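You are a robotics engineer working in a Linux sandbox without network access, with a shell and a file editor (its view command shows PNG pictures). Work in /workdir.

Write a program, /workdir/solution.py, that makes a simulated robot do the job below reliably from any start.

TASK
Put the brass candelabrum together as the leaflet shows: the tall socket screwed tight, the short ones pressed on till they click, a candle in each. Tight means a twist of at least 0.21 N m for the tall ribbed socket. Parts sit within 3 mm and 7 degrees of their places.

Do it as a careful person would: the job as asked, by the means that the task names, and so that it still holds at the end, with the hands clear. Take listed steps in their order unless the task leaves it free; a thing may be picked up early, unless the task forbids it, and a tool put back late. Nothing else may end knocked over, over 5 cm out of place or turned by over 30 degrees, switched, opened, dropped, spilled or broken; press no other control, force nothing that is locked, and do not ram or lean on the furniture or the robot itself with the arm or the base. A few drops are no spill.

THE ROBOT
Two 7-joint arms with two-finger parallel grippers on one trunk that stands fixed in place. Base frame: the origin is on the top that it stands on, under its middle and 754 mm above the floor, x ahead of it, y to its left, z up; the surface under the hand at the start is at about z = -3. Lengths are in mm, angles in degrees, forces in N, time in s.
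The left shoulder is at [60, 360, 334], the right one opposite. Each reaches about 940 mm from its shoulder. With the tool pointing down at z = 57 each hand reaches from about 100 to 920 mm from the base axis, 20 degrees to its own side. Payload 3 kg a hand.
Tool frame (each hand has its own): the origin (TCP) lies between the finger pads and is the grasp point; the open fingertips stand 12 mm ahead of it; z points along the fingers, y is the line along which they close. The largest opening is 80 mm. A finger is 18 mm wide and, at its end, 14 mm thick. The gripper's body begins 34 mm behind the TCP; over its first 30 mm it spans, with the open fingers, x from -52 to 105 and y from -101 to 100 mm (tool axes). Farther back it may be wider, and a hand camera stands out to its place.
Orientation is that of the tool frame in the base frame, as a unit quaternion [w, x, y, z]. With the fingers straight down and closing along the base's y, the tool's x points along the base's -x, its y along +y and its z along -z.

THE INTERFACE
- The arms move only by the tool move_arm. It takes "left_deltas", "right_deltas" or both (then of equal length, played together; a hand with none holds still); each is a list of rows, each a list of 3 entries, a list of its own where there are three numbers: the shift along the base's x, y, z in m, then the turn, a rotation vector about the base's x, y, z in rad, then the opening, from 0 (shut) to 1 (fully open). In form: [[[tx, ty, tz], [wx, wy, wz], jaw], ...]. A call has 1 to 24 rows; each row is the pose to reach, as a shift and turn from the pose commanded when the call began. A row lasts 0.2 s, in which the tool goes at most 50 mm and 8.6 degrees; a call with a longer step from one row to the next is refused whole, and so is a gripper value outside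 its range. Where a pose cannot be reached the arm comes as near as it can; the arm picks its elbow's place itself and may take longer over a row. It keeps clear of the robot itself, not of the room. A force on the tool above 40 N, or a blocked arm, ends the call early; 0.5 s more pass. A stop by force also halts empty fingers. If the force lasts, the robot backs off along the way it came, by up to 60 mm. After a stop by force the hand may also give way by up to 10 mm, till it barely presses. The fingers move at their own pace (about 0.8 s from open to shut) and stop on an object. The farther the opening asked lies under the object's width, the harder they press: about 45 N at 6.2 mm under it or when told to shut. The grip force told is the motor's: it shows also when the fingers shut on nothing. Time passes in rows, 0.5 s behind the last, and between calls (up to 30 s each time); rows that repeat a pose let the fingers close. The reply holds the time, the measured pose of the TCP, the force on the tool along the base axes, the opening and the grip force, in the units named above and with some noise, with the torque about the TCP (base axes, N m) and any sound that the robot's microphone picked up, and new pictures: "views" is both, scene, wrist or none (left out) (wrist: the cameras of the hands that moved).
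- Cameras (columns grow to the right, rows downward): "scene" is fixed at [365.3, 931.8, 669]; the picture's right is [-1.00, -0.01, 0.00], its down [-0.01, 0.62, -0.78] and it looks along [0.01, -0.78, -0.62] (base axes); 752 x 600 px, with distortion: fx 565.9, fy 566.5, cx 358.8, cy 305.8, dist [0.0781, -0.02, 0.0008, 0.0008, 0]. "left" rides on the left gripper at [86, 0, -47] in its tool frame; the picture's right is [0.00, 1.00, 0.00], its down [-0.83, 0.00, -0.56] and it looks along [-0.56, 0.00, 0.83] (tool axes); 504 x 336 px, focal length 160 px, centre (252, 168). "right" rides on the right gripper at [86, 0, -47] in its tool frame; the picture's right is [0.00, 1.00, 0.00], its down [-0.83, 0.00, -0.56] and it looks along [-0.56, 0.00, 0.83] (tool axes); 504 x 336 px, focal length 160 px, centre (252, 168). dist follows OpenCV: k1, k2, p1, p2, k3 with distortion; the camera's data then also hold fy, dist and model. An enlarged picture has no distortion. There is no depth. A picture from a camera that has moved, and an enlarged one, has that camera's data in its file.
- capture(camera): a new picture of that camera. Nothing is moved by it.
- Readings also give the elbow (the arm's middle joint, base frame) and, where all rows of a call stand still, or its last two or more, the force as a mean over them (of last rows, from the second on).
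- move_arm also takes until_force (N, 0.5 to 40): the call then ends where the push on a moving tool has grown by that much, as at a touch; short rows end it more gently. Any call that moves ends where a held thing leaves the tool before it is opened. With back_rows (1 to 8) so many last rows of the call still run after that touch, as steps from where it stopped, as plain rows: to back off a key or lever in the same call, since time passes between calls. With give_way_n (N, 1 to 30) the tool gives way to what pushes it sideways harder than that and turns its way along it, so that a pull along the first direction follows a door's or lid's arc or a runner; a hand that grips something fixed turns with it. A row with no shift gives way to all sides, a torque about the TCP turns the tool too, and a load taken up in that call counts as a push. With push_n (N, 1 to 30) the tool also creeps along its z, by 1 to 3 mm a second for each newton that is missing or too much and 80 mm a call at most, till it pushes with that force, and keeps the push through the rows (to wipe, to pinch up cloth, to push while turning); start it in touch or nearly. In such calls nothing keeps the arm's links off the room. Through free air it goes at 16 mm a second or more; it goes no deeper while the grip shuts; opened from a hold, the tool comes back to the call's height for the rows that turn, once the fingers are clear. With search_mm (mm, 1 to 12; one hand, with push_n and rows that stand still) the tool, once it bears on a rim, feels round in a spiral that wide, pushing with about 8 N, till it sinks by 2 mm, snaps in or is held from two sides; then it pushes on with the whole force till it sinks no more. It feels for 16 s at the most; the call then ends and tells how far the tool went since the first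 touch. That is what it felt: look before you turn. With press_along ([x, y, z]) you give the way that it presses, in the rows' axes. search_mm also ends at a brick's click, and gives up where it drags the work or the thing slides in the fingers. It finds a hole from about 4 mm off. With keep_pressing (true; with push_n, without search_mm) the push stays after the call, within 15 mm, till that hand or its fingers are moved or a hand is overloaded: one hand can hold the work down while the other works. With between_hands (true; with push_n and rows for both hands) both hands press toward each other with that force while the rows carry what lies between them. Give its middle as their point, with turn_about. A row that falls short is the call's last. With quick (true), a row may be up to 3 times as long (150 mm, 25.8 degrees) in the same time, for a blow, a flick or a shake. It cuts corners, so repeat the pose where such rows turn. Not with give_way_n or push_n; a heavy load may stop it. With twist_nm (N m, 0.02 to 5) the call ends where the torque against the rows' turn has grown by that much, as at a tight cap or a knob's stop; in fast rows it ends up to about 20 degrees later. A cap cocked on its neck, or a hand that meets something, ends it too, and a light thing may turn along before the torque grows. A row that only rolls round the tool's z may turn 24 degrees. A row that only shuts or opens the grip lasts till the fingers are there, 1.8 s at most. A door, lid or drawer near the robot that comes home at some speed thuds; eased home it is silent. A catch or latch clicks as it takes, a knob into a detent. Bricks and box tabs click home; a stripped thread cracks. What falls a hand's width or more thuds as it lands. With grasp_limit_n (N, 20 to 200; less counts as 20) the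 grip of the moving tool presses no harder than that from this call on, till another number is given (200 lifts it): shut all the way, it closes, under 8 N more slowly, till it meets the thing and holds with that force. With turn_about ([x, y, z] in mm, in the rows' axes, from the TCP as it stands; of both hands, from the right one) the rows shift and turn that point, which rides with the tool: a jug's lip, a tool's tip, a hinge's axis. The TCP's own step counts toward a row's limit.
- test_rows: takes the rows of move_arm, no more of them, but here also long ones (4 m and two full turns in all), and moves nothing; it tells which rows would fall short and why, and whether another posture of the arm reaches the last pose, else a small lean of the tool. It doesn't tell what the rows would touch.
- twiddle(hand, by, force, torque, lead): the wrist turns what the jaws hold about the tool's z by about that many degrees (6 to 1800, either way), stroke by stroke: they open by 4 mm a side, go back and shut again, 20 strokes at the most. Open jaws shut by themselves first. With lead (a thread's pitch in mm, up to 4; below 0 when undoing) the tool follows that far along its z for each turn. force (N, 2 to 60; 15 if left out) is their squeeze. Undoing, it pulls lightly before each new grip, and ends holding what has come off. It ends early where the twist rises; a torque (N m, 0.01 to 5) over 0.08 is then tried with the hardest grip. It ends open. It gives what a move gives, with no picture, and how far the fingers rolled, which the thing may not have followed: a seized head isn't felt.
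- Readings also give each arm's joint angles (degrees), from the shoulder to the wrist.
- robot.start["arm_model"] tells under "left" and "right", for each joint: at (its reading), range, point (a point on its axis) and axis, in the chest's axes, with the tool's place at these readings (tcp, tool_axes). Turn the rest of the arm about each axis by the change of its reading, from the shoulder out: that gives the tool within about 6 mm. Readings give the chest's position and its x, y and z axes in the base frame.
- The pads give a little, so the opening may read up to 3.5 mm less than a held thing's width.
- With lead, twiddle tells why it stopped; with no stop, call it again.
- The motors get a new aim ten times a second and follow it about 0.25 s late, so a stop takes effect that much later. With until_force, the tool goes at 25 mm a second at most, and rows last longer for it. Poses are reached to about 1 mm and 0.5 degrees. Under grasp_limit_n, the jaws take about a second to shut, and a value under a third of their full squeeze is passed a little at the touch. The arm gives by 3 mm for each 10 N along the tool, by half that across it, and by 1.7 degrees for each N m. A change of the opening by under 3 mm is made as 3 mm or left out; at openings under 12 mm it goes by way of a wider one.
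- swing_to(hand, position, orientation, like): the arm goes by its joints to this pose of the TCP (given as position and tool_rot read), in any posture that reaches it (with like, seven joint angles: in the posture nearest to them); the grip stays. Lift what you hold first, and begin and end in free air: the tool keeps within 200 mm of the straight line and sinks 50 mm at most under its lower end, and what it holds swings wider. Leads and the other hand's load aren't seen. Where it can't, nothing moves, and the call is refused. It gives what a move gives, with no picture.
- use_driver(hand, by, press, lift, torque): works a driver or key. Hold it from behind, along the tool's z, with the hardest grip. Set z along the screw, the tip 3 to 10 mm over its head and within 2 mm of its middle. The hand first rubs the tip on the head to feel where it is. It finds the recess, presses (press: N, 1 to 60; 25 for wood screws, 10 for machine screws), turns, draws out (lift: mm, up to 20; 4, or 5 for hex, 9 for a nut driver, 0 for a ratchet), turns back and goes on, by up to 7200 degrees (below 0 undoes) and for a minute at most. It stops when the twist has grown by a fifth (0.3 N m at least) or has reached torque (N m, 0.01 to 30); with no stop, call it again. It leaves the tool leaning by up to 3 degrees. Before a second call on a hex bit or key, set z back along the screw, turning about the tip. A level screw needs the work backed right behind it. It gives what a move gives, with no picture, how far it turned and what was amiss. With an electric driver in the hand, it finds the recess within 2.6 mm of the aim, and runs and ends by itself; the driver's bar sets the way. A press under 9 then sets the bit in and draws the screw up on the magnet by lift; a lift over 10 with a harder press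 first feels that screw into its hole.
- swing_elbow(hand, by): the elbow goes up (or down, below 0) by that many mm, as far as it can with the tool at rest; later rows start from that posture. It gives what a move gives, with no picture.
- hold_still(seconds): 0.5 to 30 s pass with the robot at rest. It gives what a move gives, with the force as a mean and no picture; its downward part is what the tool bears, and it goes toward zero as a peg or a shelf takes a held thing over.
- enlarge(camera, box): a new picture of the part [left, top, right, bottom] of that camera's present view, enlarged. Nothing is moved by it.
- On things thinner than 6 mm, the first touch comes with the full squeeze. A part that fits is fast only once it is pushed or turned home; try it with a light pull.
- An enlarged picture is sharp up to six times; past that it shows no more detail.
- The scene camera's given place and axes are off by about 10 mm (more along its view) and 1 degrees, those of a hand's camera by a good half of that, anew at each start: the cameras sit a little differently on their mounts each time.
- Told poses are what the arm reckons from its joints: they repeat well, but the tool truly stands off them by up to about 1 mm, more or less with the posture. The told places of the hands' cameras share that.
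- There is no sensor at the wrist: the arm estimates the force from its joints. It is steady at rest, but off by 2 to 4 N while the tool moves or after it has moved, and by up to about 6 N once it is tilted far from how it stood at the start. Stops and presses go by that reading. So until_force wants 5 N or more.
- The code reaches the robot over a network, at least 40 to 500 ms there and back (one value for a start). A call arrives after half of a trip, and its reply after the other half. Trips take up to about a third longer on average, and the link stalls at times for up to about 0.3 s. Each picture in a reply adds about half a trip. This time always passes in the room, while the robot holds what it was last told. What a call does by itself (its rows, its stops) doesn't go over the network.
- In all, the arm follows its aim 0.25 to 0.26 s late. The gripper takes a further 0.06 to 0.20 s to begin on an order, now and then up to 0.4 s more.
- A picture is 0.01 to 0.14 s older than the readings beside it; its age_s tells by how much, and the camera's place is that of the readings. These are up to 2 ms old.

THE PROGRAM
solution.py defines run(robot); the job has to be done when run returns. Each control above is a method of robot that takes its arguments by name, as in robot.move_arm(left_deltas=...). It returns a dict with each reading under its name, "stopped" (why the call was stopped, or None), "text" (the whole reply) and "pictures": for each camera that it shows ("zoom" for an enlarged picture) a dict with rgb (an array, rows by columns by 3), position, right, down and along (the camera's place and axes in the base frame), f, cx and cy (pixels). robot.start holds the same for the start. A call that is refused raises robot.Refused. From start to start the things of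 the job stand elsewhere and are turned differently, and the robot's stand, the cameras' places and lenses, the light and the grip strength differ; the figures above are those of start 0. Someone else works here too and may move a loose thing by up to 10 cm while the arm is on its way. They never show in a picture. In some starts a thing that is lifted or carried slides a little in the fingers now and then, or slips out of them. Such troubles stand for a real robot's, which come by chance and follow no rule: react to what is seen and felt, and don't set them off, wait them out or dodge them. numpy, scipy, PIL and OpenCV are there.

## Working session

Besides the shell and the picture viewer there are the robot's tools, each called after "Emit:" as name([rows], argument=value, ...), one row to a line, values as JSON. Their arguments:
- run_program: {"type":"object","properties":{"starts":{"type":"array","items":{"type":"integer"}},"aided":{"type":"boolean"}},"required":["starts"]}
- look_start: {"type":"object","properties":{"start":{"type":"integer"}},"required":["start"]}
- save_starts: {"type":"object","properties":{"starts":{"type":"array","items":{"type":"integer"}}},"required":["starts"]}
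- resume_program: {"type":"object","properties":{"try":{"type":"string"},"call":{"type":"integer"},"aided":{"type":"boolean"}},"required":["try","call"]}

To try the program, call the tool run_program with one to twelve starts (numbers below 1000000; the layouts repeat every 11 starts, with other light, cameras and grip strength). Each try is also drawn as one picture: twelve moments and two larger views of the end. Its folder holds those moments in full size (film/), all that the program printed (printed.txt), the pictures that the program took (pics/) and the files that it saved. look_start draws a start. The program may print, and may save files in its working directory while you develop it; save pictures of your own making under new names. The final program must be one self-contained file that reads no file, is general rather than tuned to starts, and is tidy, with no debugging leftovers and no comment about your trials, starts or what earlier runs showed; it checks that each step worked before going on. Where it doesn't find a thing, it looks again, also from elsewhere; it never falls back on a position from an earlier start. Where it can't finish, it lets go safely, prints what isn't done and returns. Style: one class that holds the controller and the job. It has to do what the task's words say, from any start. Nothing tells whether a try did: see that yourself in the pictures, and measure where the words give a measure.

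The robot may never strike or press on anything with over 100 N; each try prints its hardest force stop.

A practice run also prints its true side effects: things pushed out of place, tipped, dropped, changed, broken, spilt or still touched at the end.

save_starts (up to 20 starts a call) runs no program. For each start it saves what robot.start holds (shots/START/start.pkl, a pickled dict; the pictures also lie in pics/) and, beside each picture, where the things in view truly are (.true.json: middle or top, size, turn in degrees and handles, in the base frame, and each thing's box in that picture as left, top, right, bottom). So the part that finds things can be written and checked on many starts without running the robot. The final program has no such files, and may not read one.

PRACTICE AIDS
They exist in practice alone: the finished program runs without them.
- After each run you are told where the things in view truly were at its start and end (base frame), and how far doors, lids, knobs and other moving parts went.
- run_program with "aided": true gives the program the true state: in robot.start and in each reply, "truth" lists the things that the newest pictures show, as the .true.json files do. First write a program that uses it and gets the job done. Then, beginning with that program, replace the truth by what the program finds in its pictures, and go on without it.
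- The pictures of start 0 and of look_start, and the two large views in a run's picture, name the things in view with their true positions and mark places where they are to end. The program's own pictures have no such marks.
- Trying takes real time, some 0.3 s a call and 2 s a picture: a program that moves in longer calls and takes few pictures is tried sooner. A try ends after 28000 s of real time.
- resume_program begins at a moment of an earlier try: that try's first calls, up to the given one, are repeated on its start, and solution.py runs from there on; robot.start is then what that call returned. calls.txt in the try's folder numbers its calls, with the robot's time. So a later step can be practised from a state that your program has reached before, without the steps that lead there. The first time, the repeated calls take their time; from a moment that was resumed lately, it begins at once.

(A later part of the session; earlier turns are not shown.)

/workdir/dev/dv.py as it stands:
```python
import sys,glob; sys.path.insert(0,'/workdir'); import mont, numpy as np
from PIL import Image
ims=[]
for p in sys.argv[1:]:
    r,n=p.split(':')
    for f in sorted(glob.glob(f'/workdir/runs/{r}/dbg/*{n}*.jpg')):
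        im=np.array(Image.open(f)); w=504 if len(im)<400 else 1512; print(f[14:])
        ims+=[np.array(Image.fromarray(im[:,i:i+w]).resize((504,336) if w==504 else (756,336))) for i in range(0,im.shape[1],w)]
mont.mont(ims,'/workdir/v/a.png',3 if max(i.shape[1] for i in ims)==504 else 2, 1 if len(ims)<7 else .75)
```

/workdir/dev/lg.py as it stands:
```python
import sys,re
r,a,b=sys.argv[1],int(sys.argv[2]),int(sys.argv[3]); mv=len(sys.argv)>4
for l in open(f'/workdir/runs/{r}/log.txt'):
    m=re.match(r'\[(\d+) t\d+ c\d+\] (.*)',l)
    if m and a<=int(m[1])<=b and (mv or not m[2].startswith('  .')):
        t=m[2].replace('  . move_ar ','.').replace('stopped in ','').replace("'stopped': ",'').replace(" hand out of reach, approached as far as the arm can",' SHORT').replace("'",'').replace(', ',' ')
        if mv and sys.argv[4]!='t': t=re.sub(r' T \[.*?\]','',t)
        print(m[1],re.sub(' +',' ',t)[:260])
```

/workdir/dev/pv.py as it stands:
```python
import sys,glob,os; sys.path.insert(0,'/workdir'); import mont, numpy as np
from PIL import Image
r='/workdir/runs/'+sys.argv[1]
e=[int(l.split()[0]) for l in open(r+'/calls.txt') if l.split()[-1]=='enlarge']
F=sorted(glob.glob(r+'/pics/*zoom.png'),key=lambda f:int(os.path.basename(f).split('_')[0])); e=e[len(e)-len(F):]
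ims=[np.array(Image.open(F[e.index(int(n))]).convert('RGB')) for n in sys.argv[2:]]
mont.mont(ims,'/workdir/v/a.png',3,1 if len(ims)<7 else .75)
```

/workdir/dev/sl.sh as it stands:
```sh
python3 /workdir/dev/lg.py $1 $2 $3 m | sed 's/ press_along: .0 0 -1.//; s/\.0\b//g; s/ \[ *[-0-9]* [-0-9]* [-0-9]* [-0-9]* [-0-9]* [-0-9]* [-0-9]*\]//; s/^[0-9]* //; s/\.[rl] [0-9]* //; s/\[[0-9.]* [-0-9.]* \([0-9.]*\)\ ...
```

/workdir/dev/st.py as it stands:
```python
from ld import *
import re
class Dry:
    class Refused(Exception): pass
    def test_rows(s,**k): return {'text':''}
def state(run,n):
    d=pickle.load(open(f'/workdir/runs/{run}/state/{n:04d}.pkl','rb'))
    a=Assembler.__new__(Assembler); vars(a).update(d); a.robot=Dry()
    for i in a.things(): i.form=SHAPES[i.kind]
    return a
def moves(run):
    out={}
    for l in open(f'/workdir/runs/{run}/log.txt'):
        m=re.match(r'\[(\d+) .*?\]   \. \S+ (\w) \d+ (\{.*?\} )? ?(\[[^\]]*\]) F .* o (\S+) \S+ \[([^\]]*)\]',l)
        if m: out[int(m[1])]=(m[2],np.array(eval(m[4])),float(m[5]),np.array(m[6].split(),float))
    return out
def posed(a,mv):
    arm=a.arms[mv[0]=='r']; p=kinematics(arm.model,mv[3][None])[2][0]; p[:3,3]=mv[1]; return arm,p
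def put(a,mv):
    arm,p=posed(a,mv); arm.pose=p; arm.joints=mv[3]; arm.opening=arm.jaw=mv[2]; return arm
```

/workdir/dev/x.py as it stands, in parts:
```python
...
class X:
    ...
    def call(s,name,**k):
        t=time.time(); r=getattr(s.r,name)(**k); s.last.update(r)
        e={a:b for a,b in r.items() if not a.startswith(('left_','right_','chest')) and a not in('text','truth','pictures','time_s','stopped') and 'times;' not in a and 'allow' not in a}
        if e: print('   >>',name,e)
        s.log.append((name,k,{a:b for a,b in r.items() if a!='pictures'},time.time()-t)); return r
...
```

```bash
cd /workdir
cat dev/t6.py; python3 dev/dv.py 017_start27:*pegs 017_start27:0116
```

```text
from off import *
sol.log=lambda*a:0
for s in map(int,sys.argv[1:]):
    a,W,N,T=setup(s); t=time.time(); a.find_furniture(W,N); a.search(W,*WORK_AREA)
    P=[(x,min(a.loose,key=lambda i:np.linalg.norm(middle(i)-x['centre']))) for x in T if 'foot' not in x['name']]
    err=[np.linalg.norm(middle(i)-x['centre']) for x,i in P]
    print(s,'%.0fs'%(time.time()-t),'missing',a.missing(),'maxerr %.1f'%max(err),'scores',np.sort([i.score for i in a.loose if i.kind!='candle'])[:4],[(i.kind[:5],round(angle_between(i.pose[:3,2],Z)),x['tilt']) for x,i in P if abs(angle_between(i.pose[:3,2],Z)-x['tilt'])>1.5])
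    for v in W: v.fields={}
    pickle.dump((a,W,T),open(f'/workdir/v/F{s}.pkl','wb'))
017_start27/dbg/0334_034_pegs.jpg
017_start27/dbg/0116_010_take_arm.jpg
```

View /workdir/v/a.png

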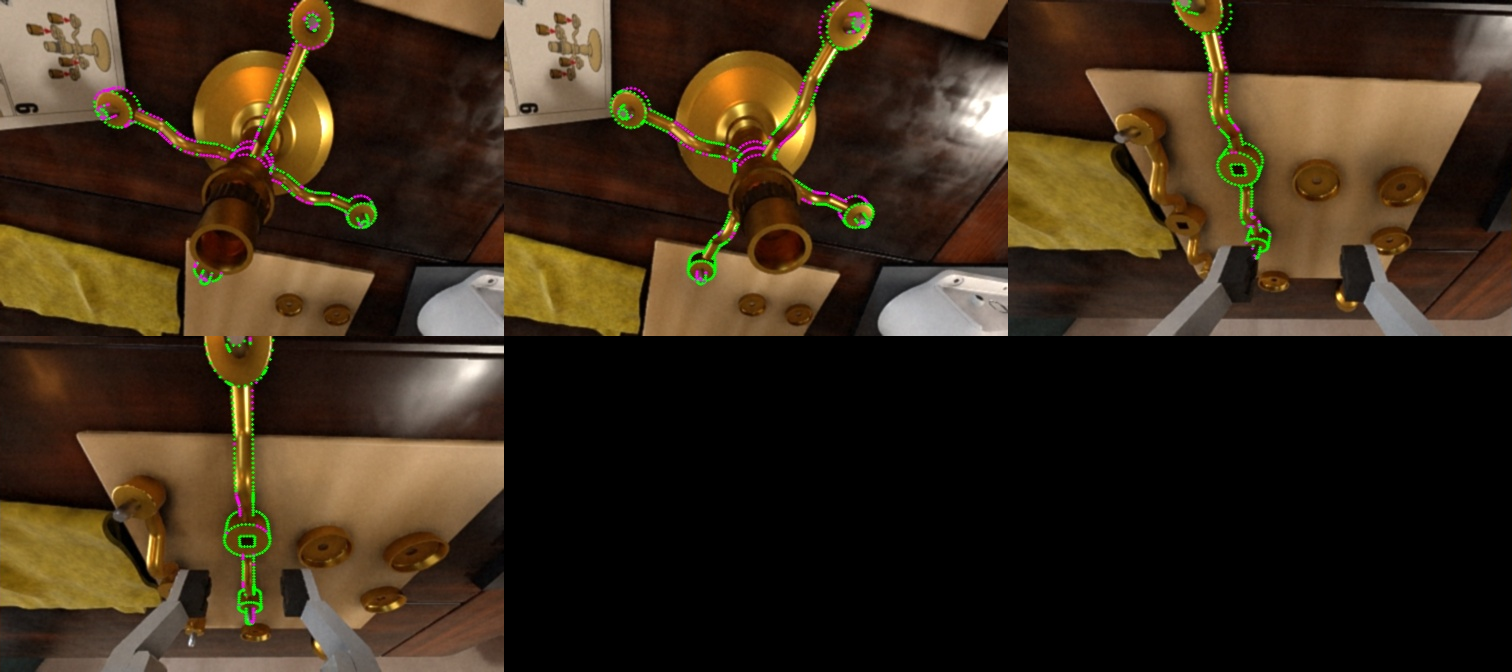

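```bash
cd /workdir && ls src dev && wc -l src/*.py && cat src/d_arms.py src/e_job.py src/f_control.py
```

```text
dev:
cal.py
cal2.py
cal3.py
data.py
dbg.py
dv.py
ed.py
fing.py
h1.py
ikid.py
ld.py
lg.py
meas.py
off.py
orth.py
p1.py
p2.py
pv.py
sl.sh
sol.py
st.py
t1.py
t2.py
t3.py
t4.py
t5.py
t6.py
t7.py
t8.py
t9.py
t_survey.py
t_x.py
top.py
top2.py
tr.sh
u1.py
u2.py
u3.py
why.py
x.py

src:
a_head.py
b_shapes.py
c_vision.py
d_arms.py
e_job.py
f_control.py
g_seeing.py
h_survey.py
i_search.py
j_hands.py
k_job.py
   93 src/a_head.py
  177 src/b_shapes.py
  207 src/c_vision.py
   86 src/d_arms.py
   62 src/e_job.py
  202 src/f_control.py
   43 src/g_seeing.py
   52 src/h_survey.py
   91 src/i_search.py
  228 src/j_hands.py
  273 src/k_job.py
 1514 total
# -------------------------------------------------------------------------------------- arms
# For keeping clear of things, a hand and an arm are balls (x, y, z, radius), their margin included.

FINGER_BALLS = np.array([(x, y, z, 4) for x in (-5.5, 0, 5.5) for y, z in
                         ((4, 8), (10.5, 8), (4, 3), (10.5, 3), (4, -2), (11, -3), (14.5, -9), (18.5, -15), (22, -21))]
                        + [(x, 19, -29, 9) for x in (-3, 3)])
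BODY_BALLS = np.array([(0, y, -49, 19) for y in np.linspace(-88, 88, 17)]
                      + [(x, y, -40, 8) for x in (-10, 10) for y in (-7, 0, 7)]
                      + [(0, y, z, 27) for y in np.linspace(-80, 80, 7) for z in (-64, -84)]
                      + [(-38, y, z, 20) for y in (-8, 8) for z in (-62, -82)]
                      + [(x, y, z, 15) for x, z in ((86, -57), (95, -70)) for y in (-9, 9)]
                      + [(72, 0, -84, 16), (50, 0, -96, 16)]
                      + [(0, 0, z, 56) for z in (-135, -170, -205, -225)])


def hand_balls(opening):
    finger = FINGER_BALLS + (0, opening / 2, 0, 0)
    return np.vstack([finger, finger * (1, -1, 1, 1), BODY_BALLS])


def load_balls(kind, grip):
    """Balls round a held part, in the tool's frame."""
    form = SHAPES[kind]
    radius = form.half.min()
    centres = lattice(form.half - radius, max(form.half.max() - radius, 1) / np.ceil(form.half.max() / radius))
    if kind == "pan":
        centres = centres[np.linalg.norm(centres, axis=1) < form.radius - 3]
    return np.c_[carry(grip, centres + form.middle), np.full(len(centres), 1.3 * radius)]


def placed(balls, tools):
    return balls[:, :3] @ np.swapaxes(tools[:, :3, :3], 1, 2) + tools[:, None, :3, 3]


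def kinematics(model, joints):
    """Points on the joints' axes, the axes and the tool's pose, for each row of joint angles."""
    links, points, axes = np.tile(model.chest, (len(joints), 1, 1)), [], []
    for point, axis, angles in zip(model.point, model.axis, np.radians(joints - model.at).T):
        points.append(links[:, :3, :3] @ point + links[:, :3, 3])
        axes.append(links[:, :3, :3] @ axis)
        links[:, :3, :3] = links[:, :3, :3] @ Rotation.from_rotvec(np.outer(angles, axis)).as_matrix()
        links[:, :3, 3] = points[-1] - links[:, :3, :3] @ point
    return np.stack(points, 1), np.stack(axes, 1), links @ frame(model.tcp, model.tool_axes.T)


def link_balls(model, joints):
    """Centres of balls of 65 mm radius along the upper arm, and along the elbow and forearm."""
    points, axes, _ = (np.swapaxes(part, 0, 1) for part in kinematics(model, joints))
    forearm = axes[4] * np.sign((model.point[3] - model.point[4]) @ model.axis[4])
    inward = -axes[5] * np.sign(model.axis[5, 1] * model.point[0, 1])
    upper = [points[1] + s * axes[1] for s in (-65, 65)]
    upper += [points[1] + s * (points[2] - points[1]) for s in (0.25, 0.5, 0.75)]
    lower = [points[3] + s * axes[3] for s in (-45, 45)] + [points[4] + s * forearm for s in (0, 160, 250, 330)]
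    lower += [points[4] + s * forearm + bulge * inward for s, bulge in ((0, 70), (80, 70), (160, 55))]
    return np.stack(upper, 1), np.stack(lower, 1)


def follow(model, joints, goals, rounds):
    """Joint angles that reach the goals by the least motion, as the robot finds them, and what is missed."""
    for _ in range(rounds):
        points, axes, tools = kinematics(model, joints)
        jacobian = np.concatenate([np.cross(axes, tools[:, None, :3, 3] - points) / 1000, axes], 2)
        miss = twist_between(tools, goals) / (1000, 1000, 1000, 1, 1, 1)
        normal = np.swapaxes(jacobian, 1, 2) @ jacobian + 1e-5 * np.eye(6)
        step = np.degrees(jacobian @ np.linalg.solve(normal, miss[..., None]))[..., 0]
        joints = joints + step / np.maximum(1, np.abs(step).max(1, keepdims=True) / 15)
    return joints, np.linalg.norm(miss, axis=1)


def postures(model, goals):
    """Joint angles with the elbow up for each goal, and how many degrees they stay from the joints' ends."""
    away = goals[:, :3, 3] - 200 * goals[:, :3, 2] - carry(model.chest, model.point[0])
    joints = np.tile([0.0, 15, 0, 135, 0, 30, 0], (len(goals), 1))
    joints[:, 0] = heading(away.T) * model.axis[0, 2]
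    relative = np.swapaxes(kinematics(model, joints)[2], 1, 2) @ goals
    roll = heading([relative[:, 0, 0] + relative[:, 1, 1], relative[:, 1, 0] - relative[:, 0, 1]])
    joints[:, 6] = roll * (model.axis[6] @ model.tool_axes[2])
    joints, miss = follow(model, joints, goals, 14)
    joints[:, 6] = (joints[:, 6] - model.range[6].mean() + 180) % 360 + model.range[6].mean() - 180
    return joints, np.where(miss < 0.003, leeway(model, joints), -1.0)


def leeway(model, joints):
    return np.minimum(joints - model.range[:, 0], model.range[:, 1] - joints).min(-1)


# ------------------------------------------------------------------------------------- parts
# count: how many there are; rests: the tilts at which it can lie; holds: heights of the pads on its axis, each
# with the width that the fingers meet there; lean: how far the hand may lean from its axis while it is fitted.

PARTS = {
    "column": Record(count=1, rests=(0, 92.5, 180), holds=((69, 32), (29, 35)), lean=60),
    "arm": Record(count=2, rests=(0,), holds=((12.5, 32),), lean=15),
    "ball": Record(count=1, rests=(0, 54, 90, 180), holds=((15, 36),), lean=60),
    "pan": Record(count=5, rests=(0, 90, 180), holds=((11.5, 44), (12.7, 44), (13.8, 44), (-4.8, 44)), lean=35),
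    "tall socket": Record(count=1, rests=(0, 90, 180), holds=((44, 30), (22, 33)), lean=0),
    "short socket": Record(count=4, rests=(0, 90, 180), holds=((30, 30), (23, 30)), lean=60),
    "candle": Record(count=5, rests=(0, 90), holds=((76, 21), (62, 21)), lean=60),
}
LEANS = (0, 15, 25, 35, 45, 52, 60, 75, 90, 105, 120, 135)
PROPPED = 24  # the tilt of a low part that rests on a tray's edge
PAD = frame(-3 * Z)  # the TCP, seen from the middle of the pads
TIGHT = 0.21  # N m
TRIES = 6
PLAY = 8  # the fingers open by so much more than a part's width
CUP = 24  # how deep a candle stands in its socket
DRAG = 35  # how far a part is slid out of a corner
FLAT = ("table", "tray")
WORK_AREA = np.array((260, 90, 0)), (290, 600, 0)
CAMERA = frame((86, 0, -47), np.transpose([Y, (-0.8264, 0, -0.5631), (-0.5631, 0, 0.8264)]))
FOCUS, PICTURE = 160, np.array((504, 336))
STATIONS = [(420, 300, 350, -170, 0), (430, 380, 350, -10, 34), (330, 120, 350, 45, 18)]


def resting(kind, place, tilt, yaw):
    """The pose of a part that lies, tilted and turned, with its middle over a place."""
    form, lean = SHAPES[kind], turn(X, tilt)
    corners = np.array([(0, -r, z) for _, profile in form.lathes for r, z in profile]) - form.middle
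    return frame(place - carry(lean, corners)[:, 2].min() * Z) @ turn(Z, yaw) @ lean @ frame(-form.middle)


@lru_cache(None)
def grips(kind, variant=0):
    """The ways to hold a part: its pose in the tool's frame, the width between the fingers and the hand's lean.

    A skew grip lets a lying part swivel as it likes, so it serves only to carry it with the same side up.
    The variants are turned and shifted a little, for narrow spots.
    """
    form, ways = SHAPES[kind], []
    spin, tip, aside, up = np.random.default_rng(variant).uniform(-1, 1, 4) * (7.5, 6, 4.5, 3) * bool(variant)
    pad = PAD @ frame(min(form.radius - 13.5, 0) * Z)  # a thin part lies nearer to the fingertips
    for (rank, (height, width)), lean in product(enumerate(PARTS[kind].holds), LEANS + tuple(-a for a in LEANS[1:])):
        tool = turn(Z, spin) @ pointing((aside, 0, height + up * min(abs(lean) / 35, 1)), 0, lean + tip) @ pad
        ways.append(Record(pose=inverse(tool), width=width, lean=abs(lean), skew=False, cost=rank / 2 + abs(lean) / 40))
    if "socket" in kind:
        for yaw, tilt in product((yaw for yaw in range(0, 360, 15) if yaw % 180 != 90), range(-45, 46, 15)):
            tool = frame(form.middle) @ turn(X, -90) @ pointing(up * Z, yaw + spin, tilt + tip) @ PAD
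            width = 4 * np.ceil(np.abs(tool[:3, 1]) @ form.half / 2)
            ways.append(Record(pose=inverse(tool), width=width, lean=180, skew=True, cost=5 if yaw % 180 else 3))
    return [way for way in ways if (room(BODY_BALLS[:, :3], [thing(kind, way.pose)]) > BODY_BALLS[:, 3]).all()]


def spins(kind):
    """The turns that leave a part looking the same."""
    flips = [np.eye(4)] + [frame(SHAPES[kind].height * Z) @ turn(X, 180)] * (kind == "ball")
    return np.array([flip @ turn(Z, angle) for flip in flips for angle in range(0, 360, 180 if kind == "arm" else 15)])


class Assembler:
    """The controller of both arms, what it knows of the table, and the job.

    A step that did not work raises RuntimeError; the job then looks again and tries anew.
    """

    def __init__(self, robot):
        self.robot = robot
        self.arms = []
        for name in ("left", "right"):
            model = Record(**{key: np.array(value, float) for key, value in robot.start["arm_model"][name].items()})
            model.chest = frame(robot.start["chest position"], np.transpose(robot.start["chest axes"]))
            side = np.sign(model.point[0, 1])
            self.arms.append(Record(name=name, model=model, side=side, mount=np.eye(4), jaw=80.0, held=None, grip=None,
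                                    rest=pointing((430, 660 * side, 420), 40 * side, 0), resting=False, body=[],
                                    barred=None))
        self.fixtures = [thing("post", np.eye(4))]
        self.fixtures += [thing(kind, frame(arm.model.point[0] * (1, 1, 0)))
                          for arm in self.arms for kind in ("arm base", "arm guard")]
        self.loose, self.built, self.clicked = [], [], False
        self.read(robot.start)

    # ------------------------------------------------------------------------------ moving

    def read(self, reply):
        for arm in self.arms:
            if f"{arm.name}_position" in reply:
                axes = Rotation.from_quat(np.roll(reply[f"{arm.name}_tool_rot"], -1)).as_matrix()
                arm.pose = frame(reply[f"{arm.name}_position"], axes)
                arm.joints = np.array(reply[f"{arm.name}_joint angles"])
                arm.force, arm.torque = (np.array(reply[f"{arm.name}_{key}"]) for key in ("force", "ft_torque"))
                arm.opening = reply[f"{arm.name}_opening"]
        self.clicked |= any(sound in str(reply.get("heard")) for sound in ("snap", "click"))
        return reply

    def rows(self, arm, poses):
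        twists = twist_between(arm.pose, np.array(poses))
        for before, rotation in zip(twists[:, 3:], twists[1:, 3:]):
            if before @ rotation < -4:  # past half a turn: go on the same way round
                rotation -= 2 * np.pi * unit(rotation)
        return {f"{arm.name}_deltas": [[(t[:3] / 1000).tolist(), t[3:].tolist(), arm.jaw / 80] for t in twists]}

    def play(self, arm, poses, **options):
        """Moves through the poses, one a row, and gives the last reply; only a stop that was asked for is allowed."""
        for first in range(0, len(poses), 24):
            some = poses[first:first + 24]
            reply = self.read(self.robot.move_arm(**self.rows(arm, some), **options))
            stop = reply["stopped"]
            if arm.held and (arm.opening < 5 or "left the tool" in str(stop)):
                lost, arm.held = arm.held, None
                raise RuntimeError(f"the {lost.kind} slipped out of the hand")
            if any("out of reach" in key for key in reply) and apart(arm.pose, some[-1]) > 3.5:
                raise RuntimeError("the arm fell short of its goal")
            if stop and (not options or "limit" in stop):
                raise RuntimeError(stop)
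            if stop:
                break
        return reply

    def glide(self, arm, goal, step=12.0, **options):
        """Moves straight to the goal, and tells whether the hand was stopped on the way."""
        return bool(self.play(arm, line(arm.pose, goal, step), **options)["stopped"])

    def set_jaw(self, arm, opening):
        arm.jaw = float(np.clip(opening, 0, 80))
        self.play(arm, [arm.pose] * 3)

    def things(self, *but):
        return [item for item in self.fixtures + self.built + self.loose if item not in but]

    @staticmethod
    def bulk(arm):
        """Balls round a hand as it is now, with what it holds."""
        load = [load_balls(arm.held.kind, arm.grip)] if arm.held else []
        return np.vstack([hand_balls(max(arm.opening, arm.jaw))] + load)

    def gaps(self, arm, tools, balls, joints=None, ignore=()):
        """For each tool pose, how far (up to 25 mm) each ball and, with joints, the arm stays from everything."""
        centres, radii, own = placed(balls, tools), balls[:, 3], np.zeros((len(tools), 0))
        if joints is not None:
            upper, lower = link_balls(arm.model, joints)
            body = placed(BODY_BALLS, tools)[:, :, None]
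            own = (np.linalg.norm(body - upper[:, None], axis=3).min(2) - BODY_BALLS[:, 3] - 65).min(1, initial=25)
            centres, radii = np.concatenate([centres, lower], 1), np.r_[radii, np.full(lower.shape[1], 65)]
        things = self.things(*ignore) + [part for other in self.arms if other is not arm for part in other.body]
        return np.c_[room(centres, things, radii + 25) - radii, own]

    def clearance(self, arm, tools, balls, joints=None, ignore=()):
        return self.gaps(arm, np.array(tools), balls, joints, ignore).min(1)

    def ease(self, arm, tools, balls, ignore=()):
        """A cost for standing in each pose: low with room and far from the joints' ends, infinite if impossible."""
        cost = np.full(len(tools), np.inf)
        for some in np.array_split(np.arange(len(tools)), 1 + len(tools) // 500):
            some = some[self.clearance(arm, tools[some], balls, ignore=ignore) > 1]
            if len(some):
                joints, spare = postures(arm.model, tools[some])
                gaps = self.gaps(arm, tools[some], balls, joints, ignore)
                good = (spare > 2) & (gaps.min(1) > 1)
                cost[some[good]] = (15 / spare[good] + 3 * np.linalg.norm(1 / gaps[good] - 1 / 25, axis=1)
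                                    + np.abs(joints - arm.joints)[good].max(1) / 300)
        return cost

    def arches(self, arm, goal, balls):
        """Ways to the goal that follow the joints' straight way, lifted to several heights."""
        end = postures(arm.model, goal[None])[0][0]
        share = np.linspace(0, 1, 8 + int(np.abs(end - arm.joints).max() / 3))
        course = kinematics(arm.model, arm.joints + np.outer(share, end - arm.joints))[2]
        errors = twist_between(course[[0, -1]], np.array([arm.pose, goal]))
        course = np.array([nudged(pose, (1 - s, s) @ errors) for pose, s in zip(course, share)])
        lowest = (placed(balls, course)[..., 2] - balls[:, 3]).min(1)
        far = np.linalg.norm((goal - arm.pose)[:2, 3]) > 120
        floors = [z for z in (60, 130, 200, 270, 340) if z > lowest.min() and (z > 100 or not far)]
        if not far or lowest.min() > 130:
            yield course
        for floor, rise, fall in product(floors, (1e-6, 0.35), (1e-6, 0.35)):
            lifted = course.copy()
            ramp = np.clip(np.minimum((share + 1e-6) / rise, (1 + 1e-6 - share) / fall), 0, 1)
            lifted[:, 2, 3] += np.maximum(floor - lowest, 0) * ramp
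            yield np.array([arm.pose] + line(arm.pose, lifted[0], 10) + list(lifted[1:]) + line(lifted[-1], goal, 10))

    def route(self, arm, goal, beyond=()):
        """The rows of a free way to the goal, slow where it is narrow, from where the poses beyond are in reach."""
        balls = self.bulk(arm)
        least = min(2, self.clearance(arm, [arm.pose, goal], balls).min() - 1)
        ways = []
        for way in self.arches(arm, goal, balls):
            gaps = ndimage.minimum_filter1d(self.clearance(arm, way, balls), 3)[1:]
            if gaps.min() > least:
                moves = np.linalg.norm(twist_between(way[:-1], way[1:]).reshape(-1, 2, 3), axis=2)
                rows = np.maximum(moves @ (1, 100) / np.clip(2 * gaps, 6, 40), np.degrees(moves[:, 1]) / 7.5) + 1e-6
                ways.append((rows @ (1 + 20 / np.maximum(gaps, 1)), way, np.r_[0, np.cumsum(rows)]))
        for _, way, times in sorted(ways, key=lambda entry: entry[0]):
            marks = np.interp(np.linspace(0, times[-1], int(times[-1]) + 2)[1:-1], times, np.arange(len(way)))
            poses = [nudged(way[int(m)], m % 1 * twist_between(way[int(m)], way[int(m) + 1])) for m in marks] + [goal]
            if self.can_follow(arm, poses + list(beyond)):
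                return poses
        return None

    def can_follow(self, arm, poses):
        """Whether the joints stay in their ranges and the arm stays clear on the way through the poses."""
        if poses[-1] is arm.barred:
            return False
        joints = [arm.joints[None]]
        for pose in poses:
            joints.append(follow(arm.model, joints[-1], pose, 3)[0])
        joints = np.vstack(joints)
        spare = leeway(arm.model, joints)
        gaps = self.clearance(arm, [arm.pose] + poses, BODY_BALLS, joints)
        if spare.min() < min(1.5, spare[0] - 0.2) or gaps.min() < min(0, gaps[0] - 1):
            return False
        reply = self.robot.test_rows(**self.rows(arm, poses[::-(len(poses) // 24 + 1)][::-1]))
        if "no clear posture" in reply["text"] and poses[-1] is not arm.rest:
            arm.barred = poses[-1]
        return not any("would fall short" in key for key in reply)

    def travel(self, arm, goal, beyond=()):
        """Takes the hand to the goal, with the other arm out of the way; tells whether there was a way."""
        for other in self.arms:
            if other is not arm and goal is not arm.rest:
                self.rest(other)
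        self.raise_elbow(arm)
        poses = self.route(arm, goal, beyond)
        if poses:
            arm.resting = False
            self.play(arm, poses)
        return bool(poses)

    def raise_elbow(self, arm):
        """Brings the elbow back up where it has strayed, if the hand has room."""
        elbows = kinematics(arm.model, np.vstack([arm.joints, postures(arm.model, arm.pose[None])[0]]))[0][:, 3]
        strayed = np.linalg.norm(elbows[0] - elbows[1]) > 70 and elbows[0, 2] < elbows[1, 2] - 3
        if strayed and self.clearance(arm, [arm.pose], hand_balls(arm.opening))[0] > 10:
            with suppress(self.robot.Refused):
                self.read(self.robot.swing_elbow(hand=arm.name, by=200))

    def back_off(self, arm):
        """Moves the hand a step, in the direction in which it gains the most room."""
        goals = np.array([shifted(arm.pose, 25 * way) for way in unit(lattice((1, 1, 1), 1)) if way.any()])
        joints = follow(arm.model, np.tile(arm.joints, (len(goals), 1)), goals, 4)[0]
        gaps = np.c_[self.gaps(arm, goals, self.bulk(arm), joints), 2 * leeway(arm.model, joints)]
        least = min(2, self.clearance(arm, [arm.pose], self.bulk(arm))[0] - 1)
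        for goal in goals[np.argsort(np.exp(-gaps / 8).sum(1) - goals[:, 2, 3] / 100)]:
            poses = line(arm.pose, goal, 4)
            if self.clearance(arm, poses, self.bulk(arm)).min() > least and self.can_follow(arm, poses):
                self.play(arm, poses, until_force=12)
                return

    def rest(self, arm):
        """Takes an arm aside and notes the room that it takes up there."""
        for attempt in range(TRIES):
            if arm.resting:
                return
            if attempt and not self.travel(arm, pointing((450, 330 * arm.side, 380), 0, 0)):
                self.back_off(arm)
            arm.resting = self.travel(arm, arm.rest)
            centres = np.vstack([*np.concatenate(link_balls(arm.model, arm.joints[None]), 1),
                                 carry(arm.pose, lattice((50, 50, 0), 50) - 50 * Z)])
            arm.body = [Record(form=shape(rods=[(centre, centre, 80) for centre in centres]), pose=np.eye(4))]
        if not arm.resting:
            raise RuntimeError(f"the {arm.name} arm finds no way out")
```

```bash
cd /workdir && cat src/g_seeing.py src/h_survey.py src/i_search.py
```

```text
    # ------------------------------------------------------------------------------ seeing

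    def view(self, arm, picture):
        told = frame(picture["position"], np.transpose([picture[key] for key in ("right", "down", "along")]))
        fingers = [arm.pose @ np.diag((1, side, 1, 1)) @ frame(arm.opening / 2 * Y) for side in (-1, 1)]
        return Record(rgb=cv2.GaussianBlur(picture["rgb"], (0, 0), 0.8), f=picture["f"], cx=picture["cx"],
                      cy=picture["cy"], arm=arm, tool=arm.pose, told=told, pose=told @ arm.mount, fields={},
                      blinds=[thing("finger", pose) for pose in fingers])

    def look(self, arm, point, span):
        """An enlarged view that shows span mm round a point, from top to bottom."""
        x, y, z = carry(inverse(arm.pose @ CAMERA @ arm.mount), point)
        half = np.clip(round(FOCUS * span / 4 / max(z, 20)), 14, 84) * np.array((3, 2))
        centre = np.clip(np.round(PICTURE / 2 + FOCUS * np.array((x, y)) / max(z, 20)), half, PICTURE - half)
        reply = self.robot.enlarge(camera=arm.name, box=np.r_[centre - half, centre + half].astype(int).tolist())
        return self.view(arm, reply["pictures"]["zoom"])

    def glances(self, arm, point, span):
        """Views of a point from a step to either side, past what the hand holds."""
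        home, balls, views = arm.pose, self.bulk(arm), []
        least = min(4, self.clearance(arm, [home], balls)[0] - 0.5)
        for side in (1, -1):
            for aside, up in ((32, 0), (32, 25), (20, 25)):
                poses = line(home, shifted(home, up * Z) @ frame(side * aside * Y), 11)
                if self.clearance(arm, poses, balls).min() > least and self.can_follow(arm, poses):
                    self.play(arm, line(arm.pose, home, 11) * bool(views) + poses)
                    views.append(self.look(arm, point, span))
                    break
        self.glide(arm, home)
        return views if len(views) == 2 else views + [self.look(arm, point, span)]

    def panorama(self, arm):
        """A sharp view of all that the camera shows above the fingers, joined from six enlarged ones."""
        tiles = [[self.robot.enlarge(camera=arm.name, box=(np.tile(PICTURE // 3, 2) * (i, j, i + 1, j + 1)).tolist())
                  ["pictures"]["zoom"] for i in range(3)] for j in range(2)]
        whole = np.vstack([np.hstack([tile["rgb"] for tile in row]) for row in tiles])
        return self.view(arm, dict(tiles[0][0], rgb=whole))

    def overlook(self, arm, stations):
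        """Panoramas from high over the table; stations are given for the left side."""
        poses = (pointing((x, y * arm.side, z), yaw * arm.side, tilt) for x, y, z, yaw, tilt in stations)
        return [self.panorama(arm) for pose in poses if self.travel(arm, pose)]

    def find_furniture(self, wide, near):
        """Finds the cameras' true mounts, the trays, the foot, the rack and the leaflet."""
        for view in near:
            view.marks, view.blinds = [thing("finger edges", finger.pose) for finger in view.blinds], []
            offsets = lattice((24, 24, 24), 2)
            best = offsets[match(view.marks, [view], (), offsets, 1.5).argmax()]
            view.arm.mount = inverse(view.told) @ shifted(view.told, -best)
            log("coarse mount", view.arm.mount[:3, 3])  #D
        for view in wide + near:
            view.pose = view.told @ view.arm.mount

        def best(kind, places, yaws, reach, grain):
            guesses = [thing(kind, place @ turn(Z, yaw)) for place in places for yaw in yaws]
            return best_matches(guesses, wide, (), lattice(reach, grain), grain)[0]

        trays = [best("tray", [frame((310, y, -4))], range(-45, 45, 4), (150, 200, 0), 8) for y in (350, -200)]
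        self.foot = best("foot", [frame((300, 70, -4))], [0], (200, 250, 0), 5)
        align(wide, near, trays + [self.foot], (14, 9, 5))
        log("coarse", [(t.score, t.pose[:3, 3], heading(t.pose[:3, 0])) for t in trays + [self.foot]])  #D
        align(wide, near, trays + [self.foot], (3, 2))
        level = self.foot.pose[2, 3]
        sides = [tray.pose @ turn(Z, yaw) @ frame((0, 100, 11)) for tray in trays for yaw in (0, 90, 180, 270)]
        rack = best("full rack", sides, (-3, 0, 3), (40, 40, 0), 3)
        leaflet = best("leaflet", [frame((520, 0, level))], range(-45, 46, 3), (150, 200, 0), 8)
        for item in (rack, leaflet):
            fit([item], wide, (), (10, 5, 2), (8, 8, 1), (0, 0, 3))
        for tray, side in zip(trays, (1, -1)):
            tray.pose[2, 3] += 0.8  # its rounded edges show lower than its top
            self.fixtures.append(thing("clutter", tray.pose @ frame(side * (SHAPES["tray"].radius + 510) * Y)))
        self.trays, self.built = trays, [self.foot]
        self.fixtures += trays + [thing("table", frame(level * Z)), thing("rack", rack.pose),
                                  thing("leaflet room", leaflet.pose)]
        candles = [thing("candle", rack.pose @ frame(x * X)) for x in RACK_HOLES]
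        self.loose = [candle for candle in candles if fit([candle], wide, candles + self.screens()) > 0.45]
        show("furniture", wide[1::3], trays + [self.foot, rack, leaflet])  #D

    def survey(self):
        """Looks over the table with both hands and finds everything on it."""
        unknown = [thing("clutter", frame((600, y, 0))) for y in (-600, 0, 600)]
        self.fixtures += unknown
        wide, near = [], []
        for arm in self.arms:
            arm.jaw = 40.0
            self.glide(arm, shifted(arm.pose, (400 - arm.pose[2, 3]) * Z), 40)
        for arm in self.arms[::-1]:
            wide += self.overlook(arm, STATIONS)
            near.append(self.look(arm, arm.pose[:3, 3], 100))
        self.rest(self.arms[0])
        self.find_furniture(wide, near)
        self.fixtures = [item for item in self.fixtures if item not in unknown]
        self.search(wide, *WORK_AREA)

    def screens(self, *but):
        """The things that can hide a part."""
        return [item for item in self.things(*but) if item.kind not in FLAT + ("clutter", "arm guard")]

    def ground(self, places):
        """The height of the table or tray under each place."""
        gaps = np.array([np.abs(carry(inverse(tray.pose), places))[..., :2].max(-1) for tray in self.trays])
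        heights = np.array([tray.pose[2, 3] for tray in self.trays])
        return heights[gaps.argmin(0)] + SHAPES["tray"].height * (gaps.min(0) < SHAPES["tray"].radius)

    def missing(self):
        known = [item.kind for item in self.loose + self.built + [arm.held for arm in self.arms if arm.held]]
        return [kind for kind, part in PARTS.items() if known.count(kind) < part.count]

    def refit(self, item, views):
        """Corrects the pose of a loose part by the views, and gives the share of its edges that they bear out."""
        others = self.screens(item)
        score = fit([item], views, others, (4, 2, 1), (3, 3, 1.5), (5, 5, 8))
        place = np.r_[middle(item)[:2], self.ground(middle(item))]
        for tilt in PARTS[item.kind].rests:
            flat = resting(item.kind, place, tilt, heading(item.pose[:3, 2]) + 90)
            if angle_between(flat[:3, 2], item.pose[:3, 2]) < 5 and abs(flat[2, 3] - item.pose[2, 3]) < 3:
                item.pose = flat @ turn(Z, heading(item.pose[:3, 0] @ flat[:3, :3]))
                return fit([item], views, others, (1.5, 1), (2, 2, 0.5), (0.1, 0.1, 3))
        return score

    def identify(self, place, views, kinds):
        """The part of one of these kinds that the views show near a place, if there is one."""
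        views = [view for view in views if project(view, place)[2]
                 and not hidden(place[None] + 10 * Z, view.pose[:3, 3], self.screens() + view.blinds)[0]]
        views = sorted(views, key=lambda view: np.linalg.norm(view.pose[:3, 3] - place))[:4]
        if len(views) < 2:
            return None
        heights = set(np.round(self.ground(place + lattice((20, 20, 0), 20))))
        found = []
        for kind in kinds:
            grain, reach = (2.5, 20) if kind == "arm" else (1.8, 9 + 0.6 * SHAPES[kind].half.max())
            for tilt in PARTS[kind].rests + (PROPPED,) * (kind in ("ball", "pan") and len(heights) > 1):
                yaws = range(0, 180, 3) if kind == "arm" else range(0, 360, 15 if tilt % 180 else 360)
                guesses = [thing(kind, resting(kind, np.r_[place[:2], z], tilt, yaw)) for z in heights for yaw in yaws]
                found += best_matches(guesses, views[:3], (), lattice((reach, reach, 0), grain + 0.2), grain)[:2]
        enough = max(0.3, max(item.score for item in found) - 0.2)
        for item in found:
            item.score = (item.score + 3 * self.refit(item, views)) / 4 if item.score > enough else 0
        best = max(found, key=lambda item: item.score)
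        log("identify", place, best.kind, "%.2f" % best.score, middle(best), best.pose[:3, 2])  #D
        return best if best.score > 0.48 and room(middle(best), self.screens()) > 5 else None

    def search(self, views, centre, reach):
        """Adds the missing parts that the views show within reach of a place."""
        grid = centre + lattice(reach, 3).reshape(2 * (reach[0] // 3) + 1, -1, 3)
        grid[..., 2] = self.ground(grid) + 8
        for white in {kind == "candle" for kind in self.missing()}:
            for _, place in blobs(views, grid, self.screens(), white):
                kinds = [kind for kind in self.missing() if (kind == "candle") == white]
                if kinds and room(place, self.screens()) > 8:
                    item = self.identify(place, views, kinds)
                    self.loose += [item] if item else []

    def look_around(self, place, count=3):
        """Panoramas of a place from several sides, by the arm that is nearer."""
        arm = min(self.arms, key=lambda arm: bool(arm.held) + abs(arm.model.point[0, 1] - place[1]) / 2000)
        tools = [pointing((0, 0, 0), yaw, tilt) for yaw in range(0, 360, 30) for tilt in (-15, 5, 30, 55)]
        aims = [CAMERA @ turn(X, angle) @ frame(far * Z) for angle in (0, 20) for far in (220, 300, 400)]
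        tools = np.array([shifted(tool, place - (tool @ aim)[:3, 3]) for tool in tools for aim in aims])
        sights = (tools @ CAMERA)[:, :3, 3] - place
        ring = place + lattice((30, 30, 0), 30) + 10 * Z
        cost = self.ease(arm, tools, self.bulk(arm) + (0, 0, 0, 20)) + np.linalg.norm(sights, axis=1) / 100
        cost += [8 * hidden(ring, place + sight, self.screens()).mean() for sight in sights]
        cost[tools[:, 2, 3] < 150] = np.inf
        views = []
        while len(views) < count and np.isfinite(cost.min()):
            best = cost.argmin()
            if self.travel(arm, tools[best]):
                views.append(self.panorama(arm))
                cost += np.maximum(45 - angle_between(sights, sights[best]), 0) / 6
            cost[best] = np.inf
        return views

    def review(self, views, centre, reach):
        """Forgets the loose parts that are not where the views should show them, and searches for what is missing."""
        for item in list(self.loose):
            point = middle(item)
            good = [view for view in views if project(view, point)[2]
                    and not hidden(point[None], view.pose[:3, 3], self.screens(item) + view.blinds)[0]]
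            if len(good) > 1 and (np.abs(point - centre) < reach)[:2].all() and self.refit(item, good) < 0.45:
                log("gone", item.kind, point)  #D
                self.loose.remove(item)
        self.search(views, centre, reach)
        show("review", views[:2], self.loose, self.screens())  #D
```

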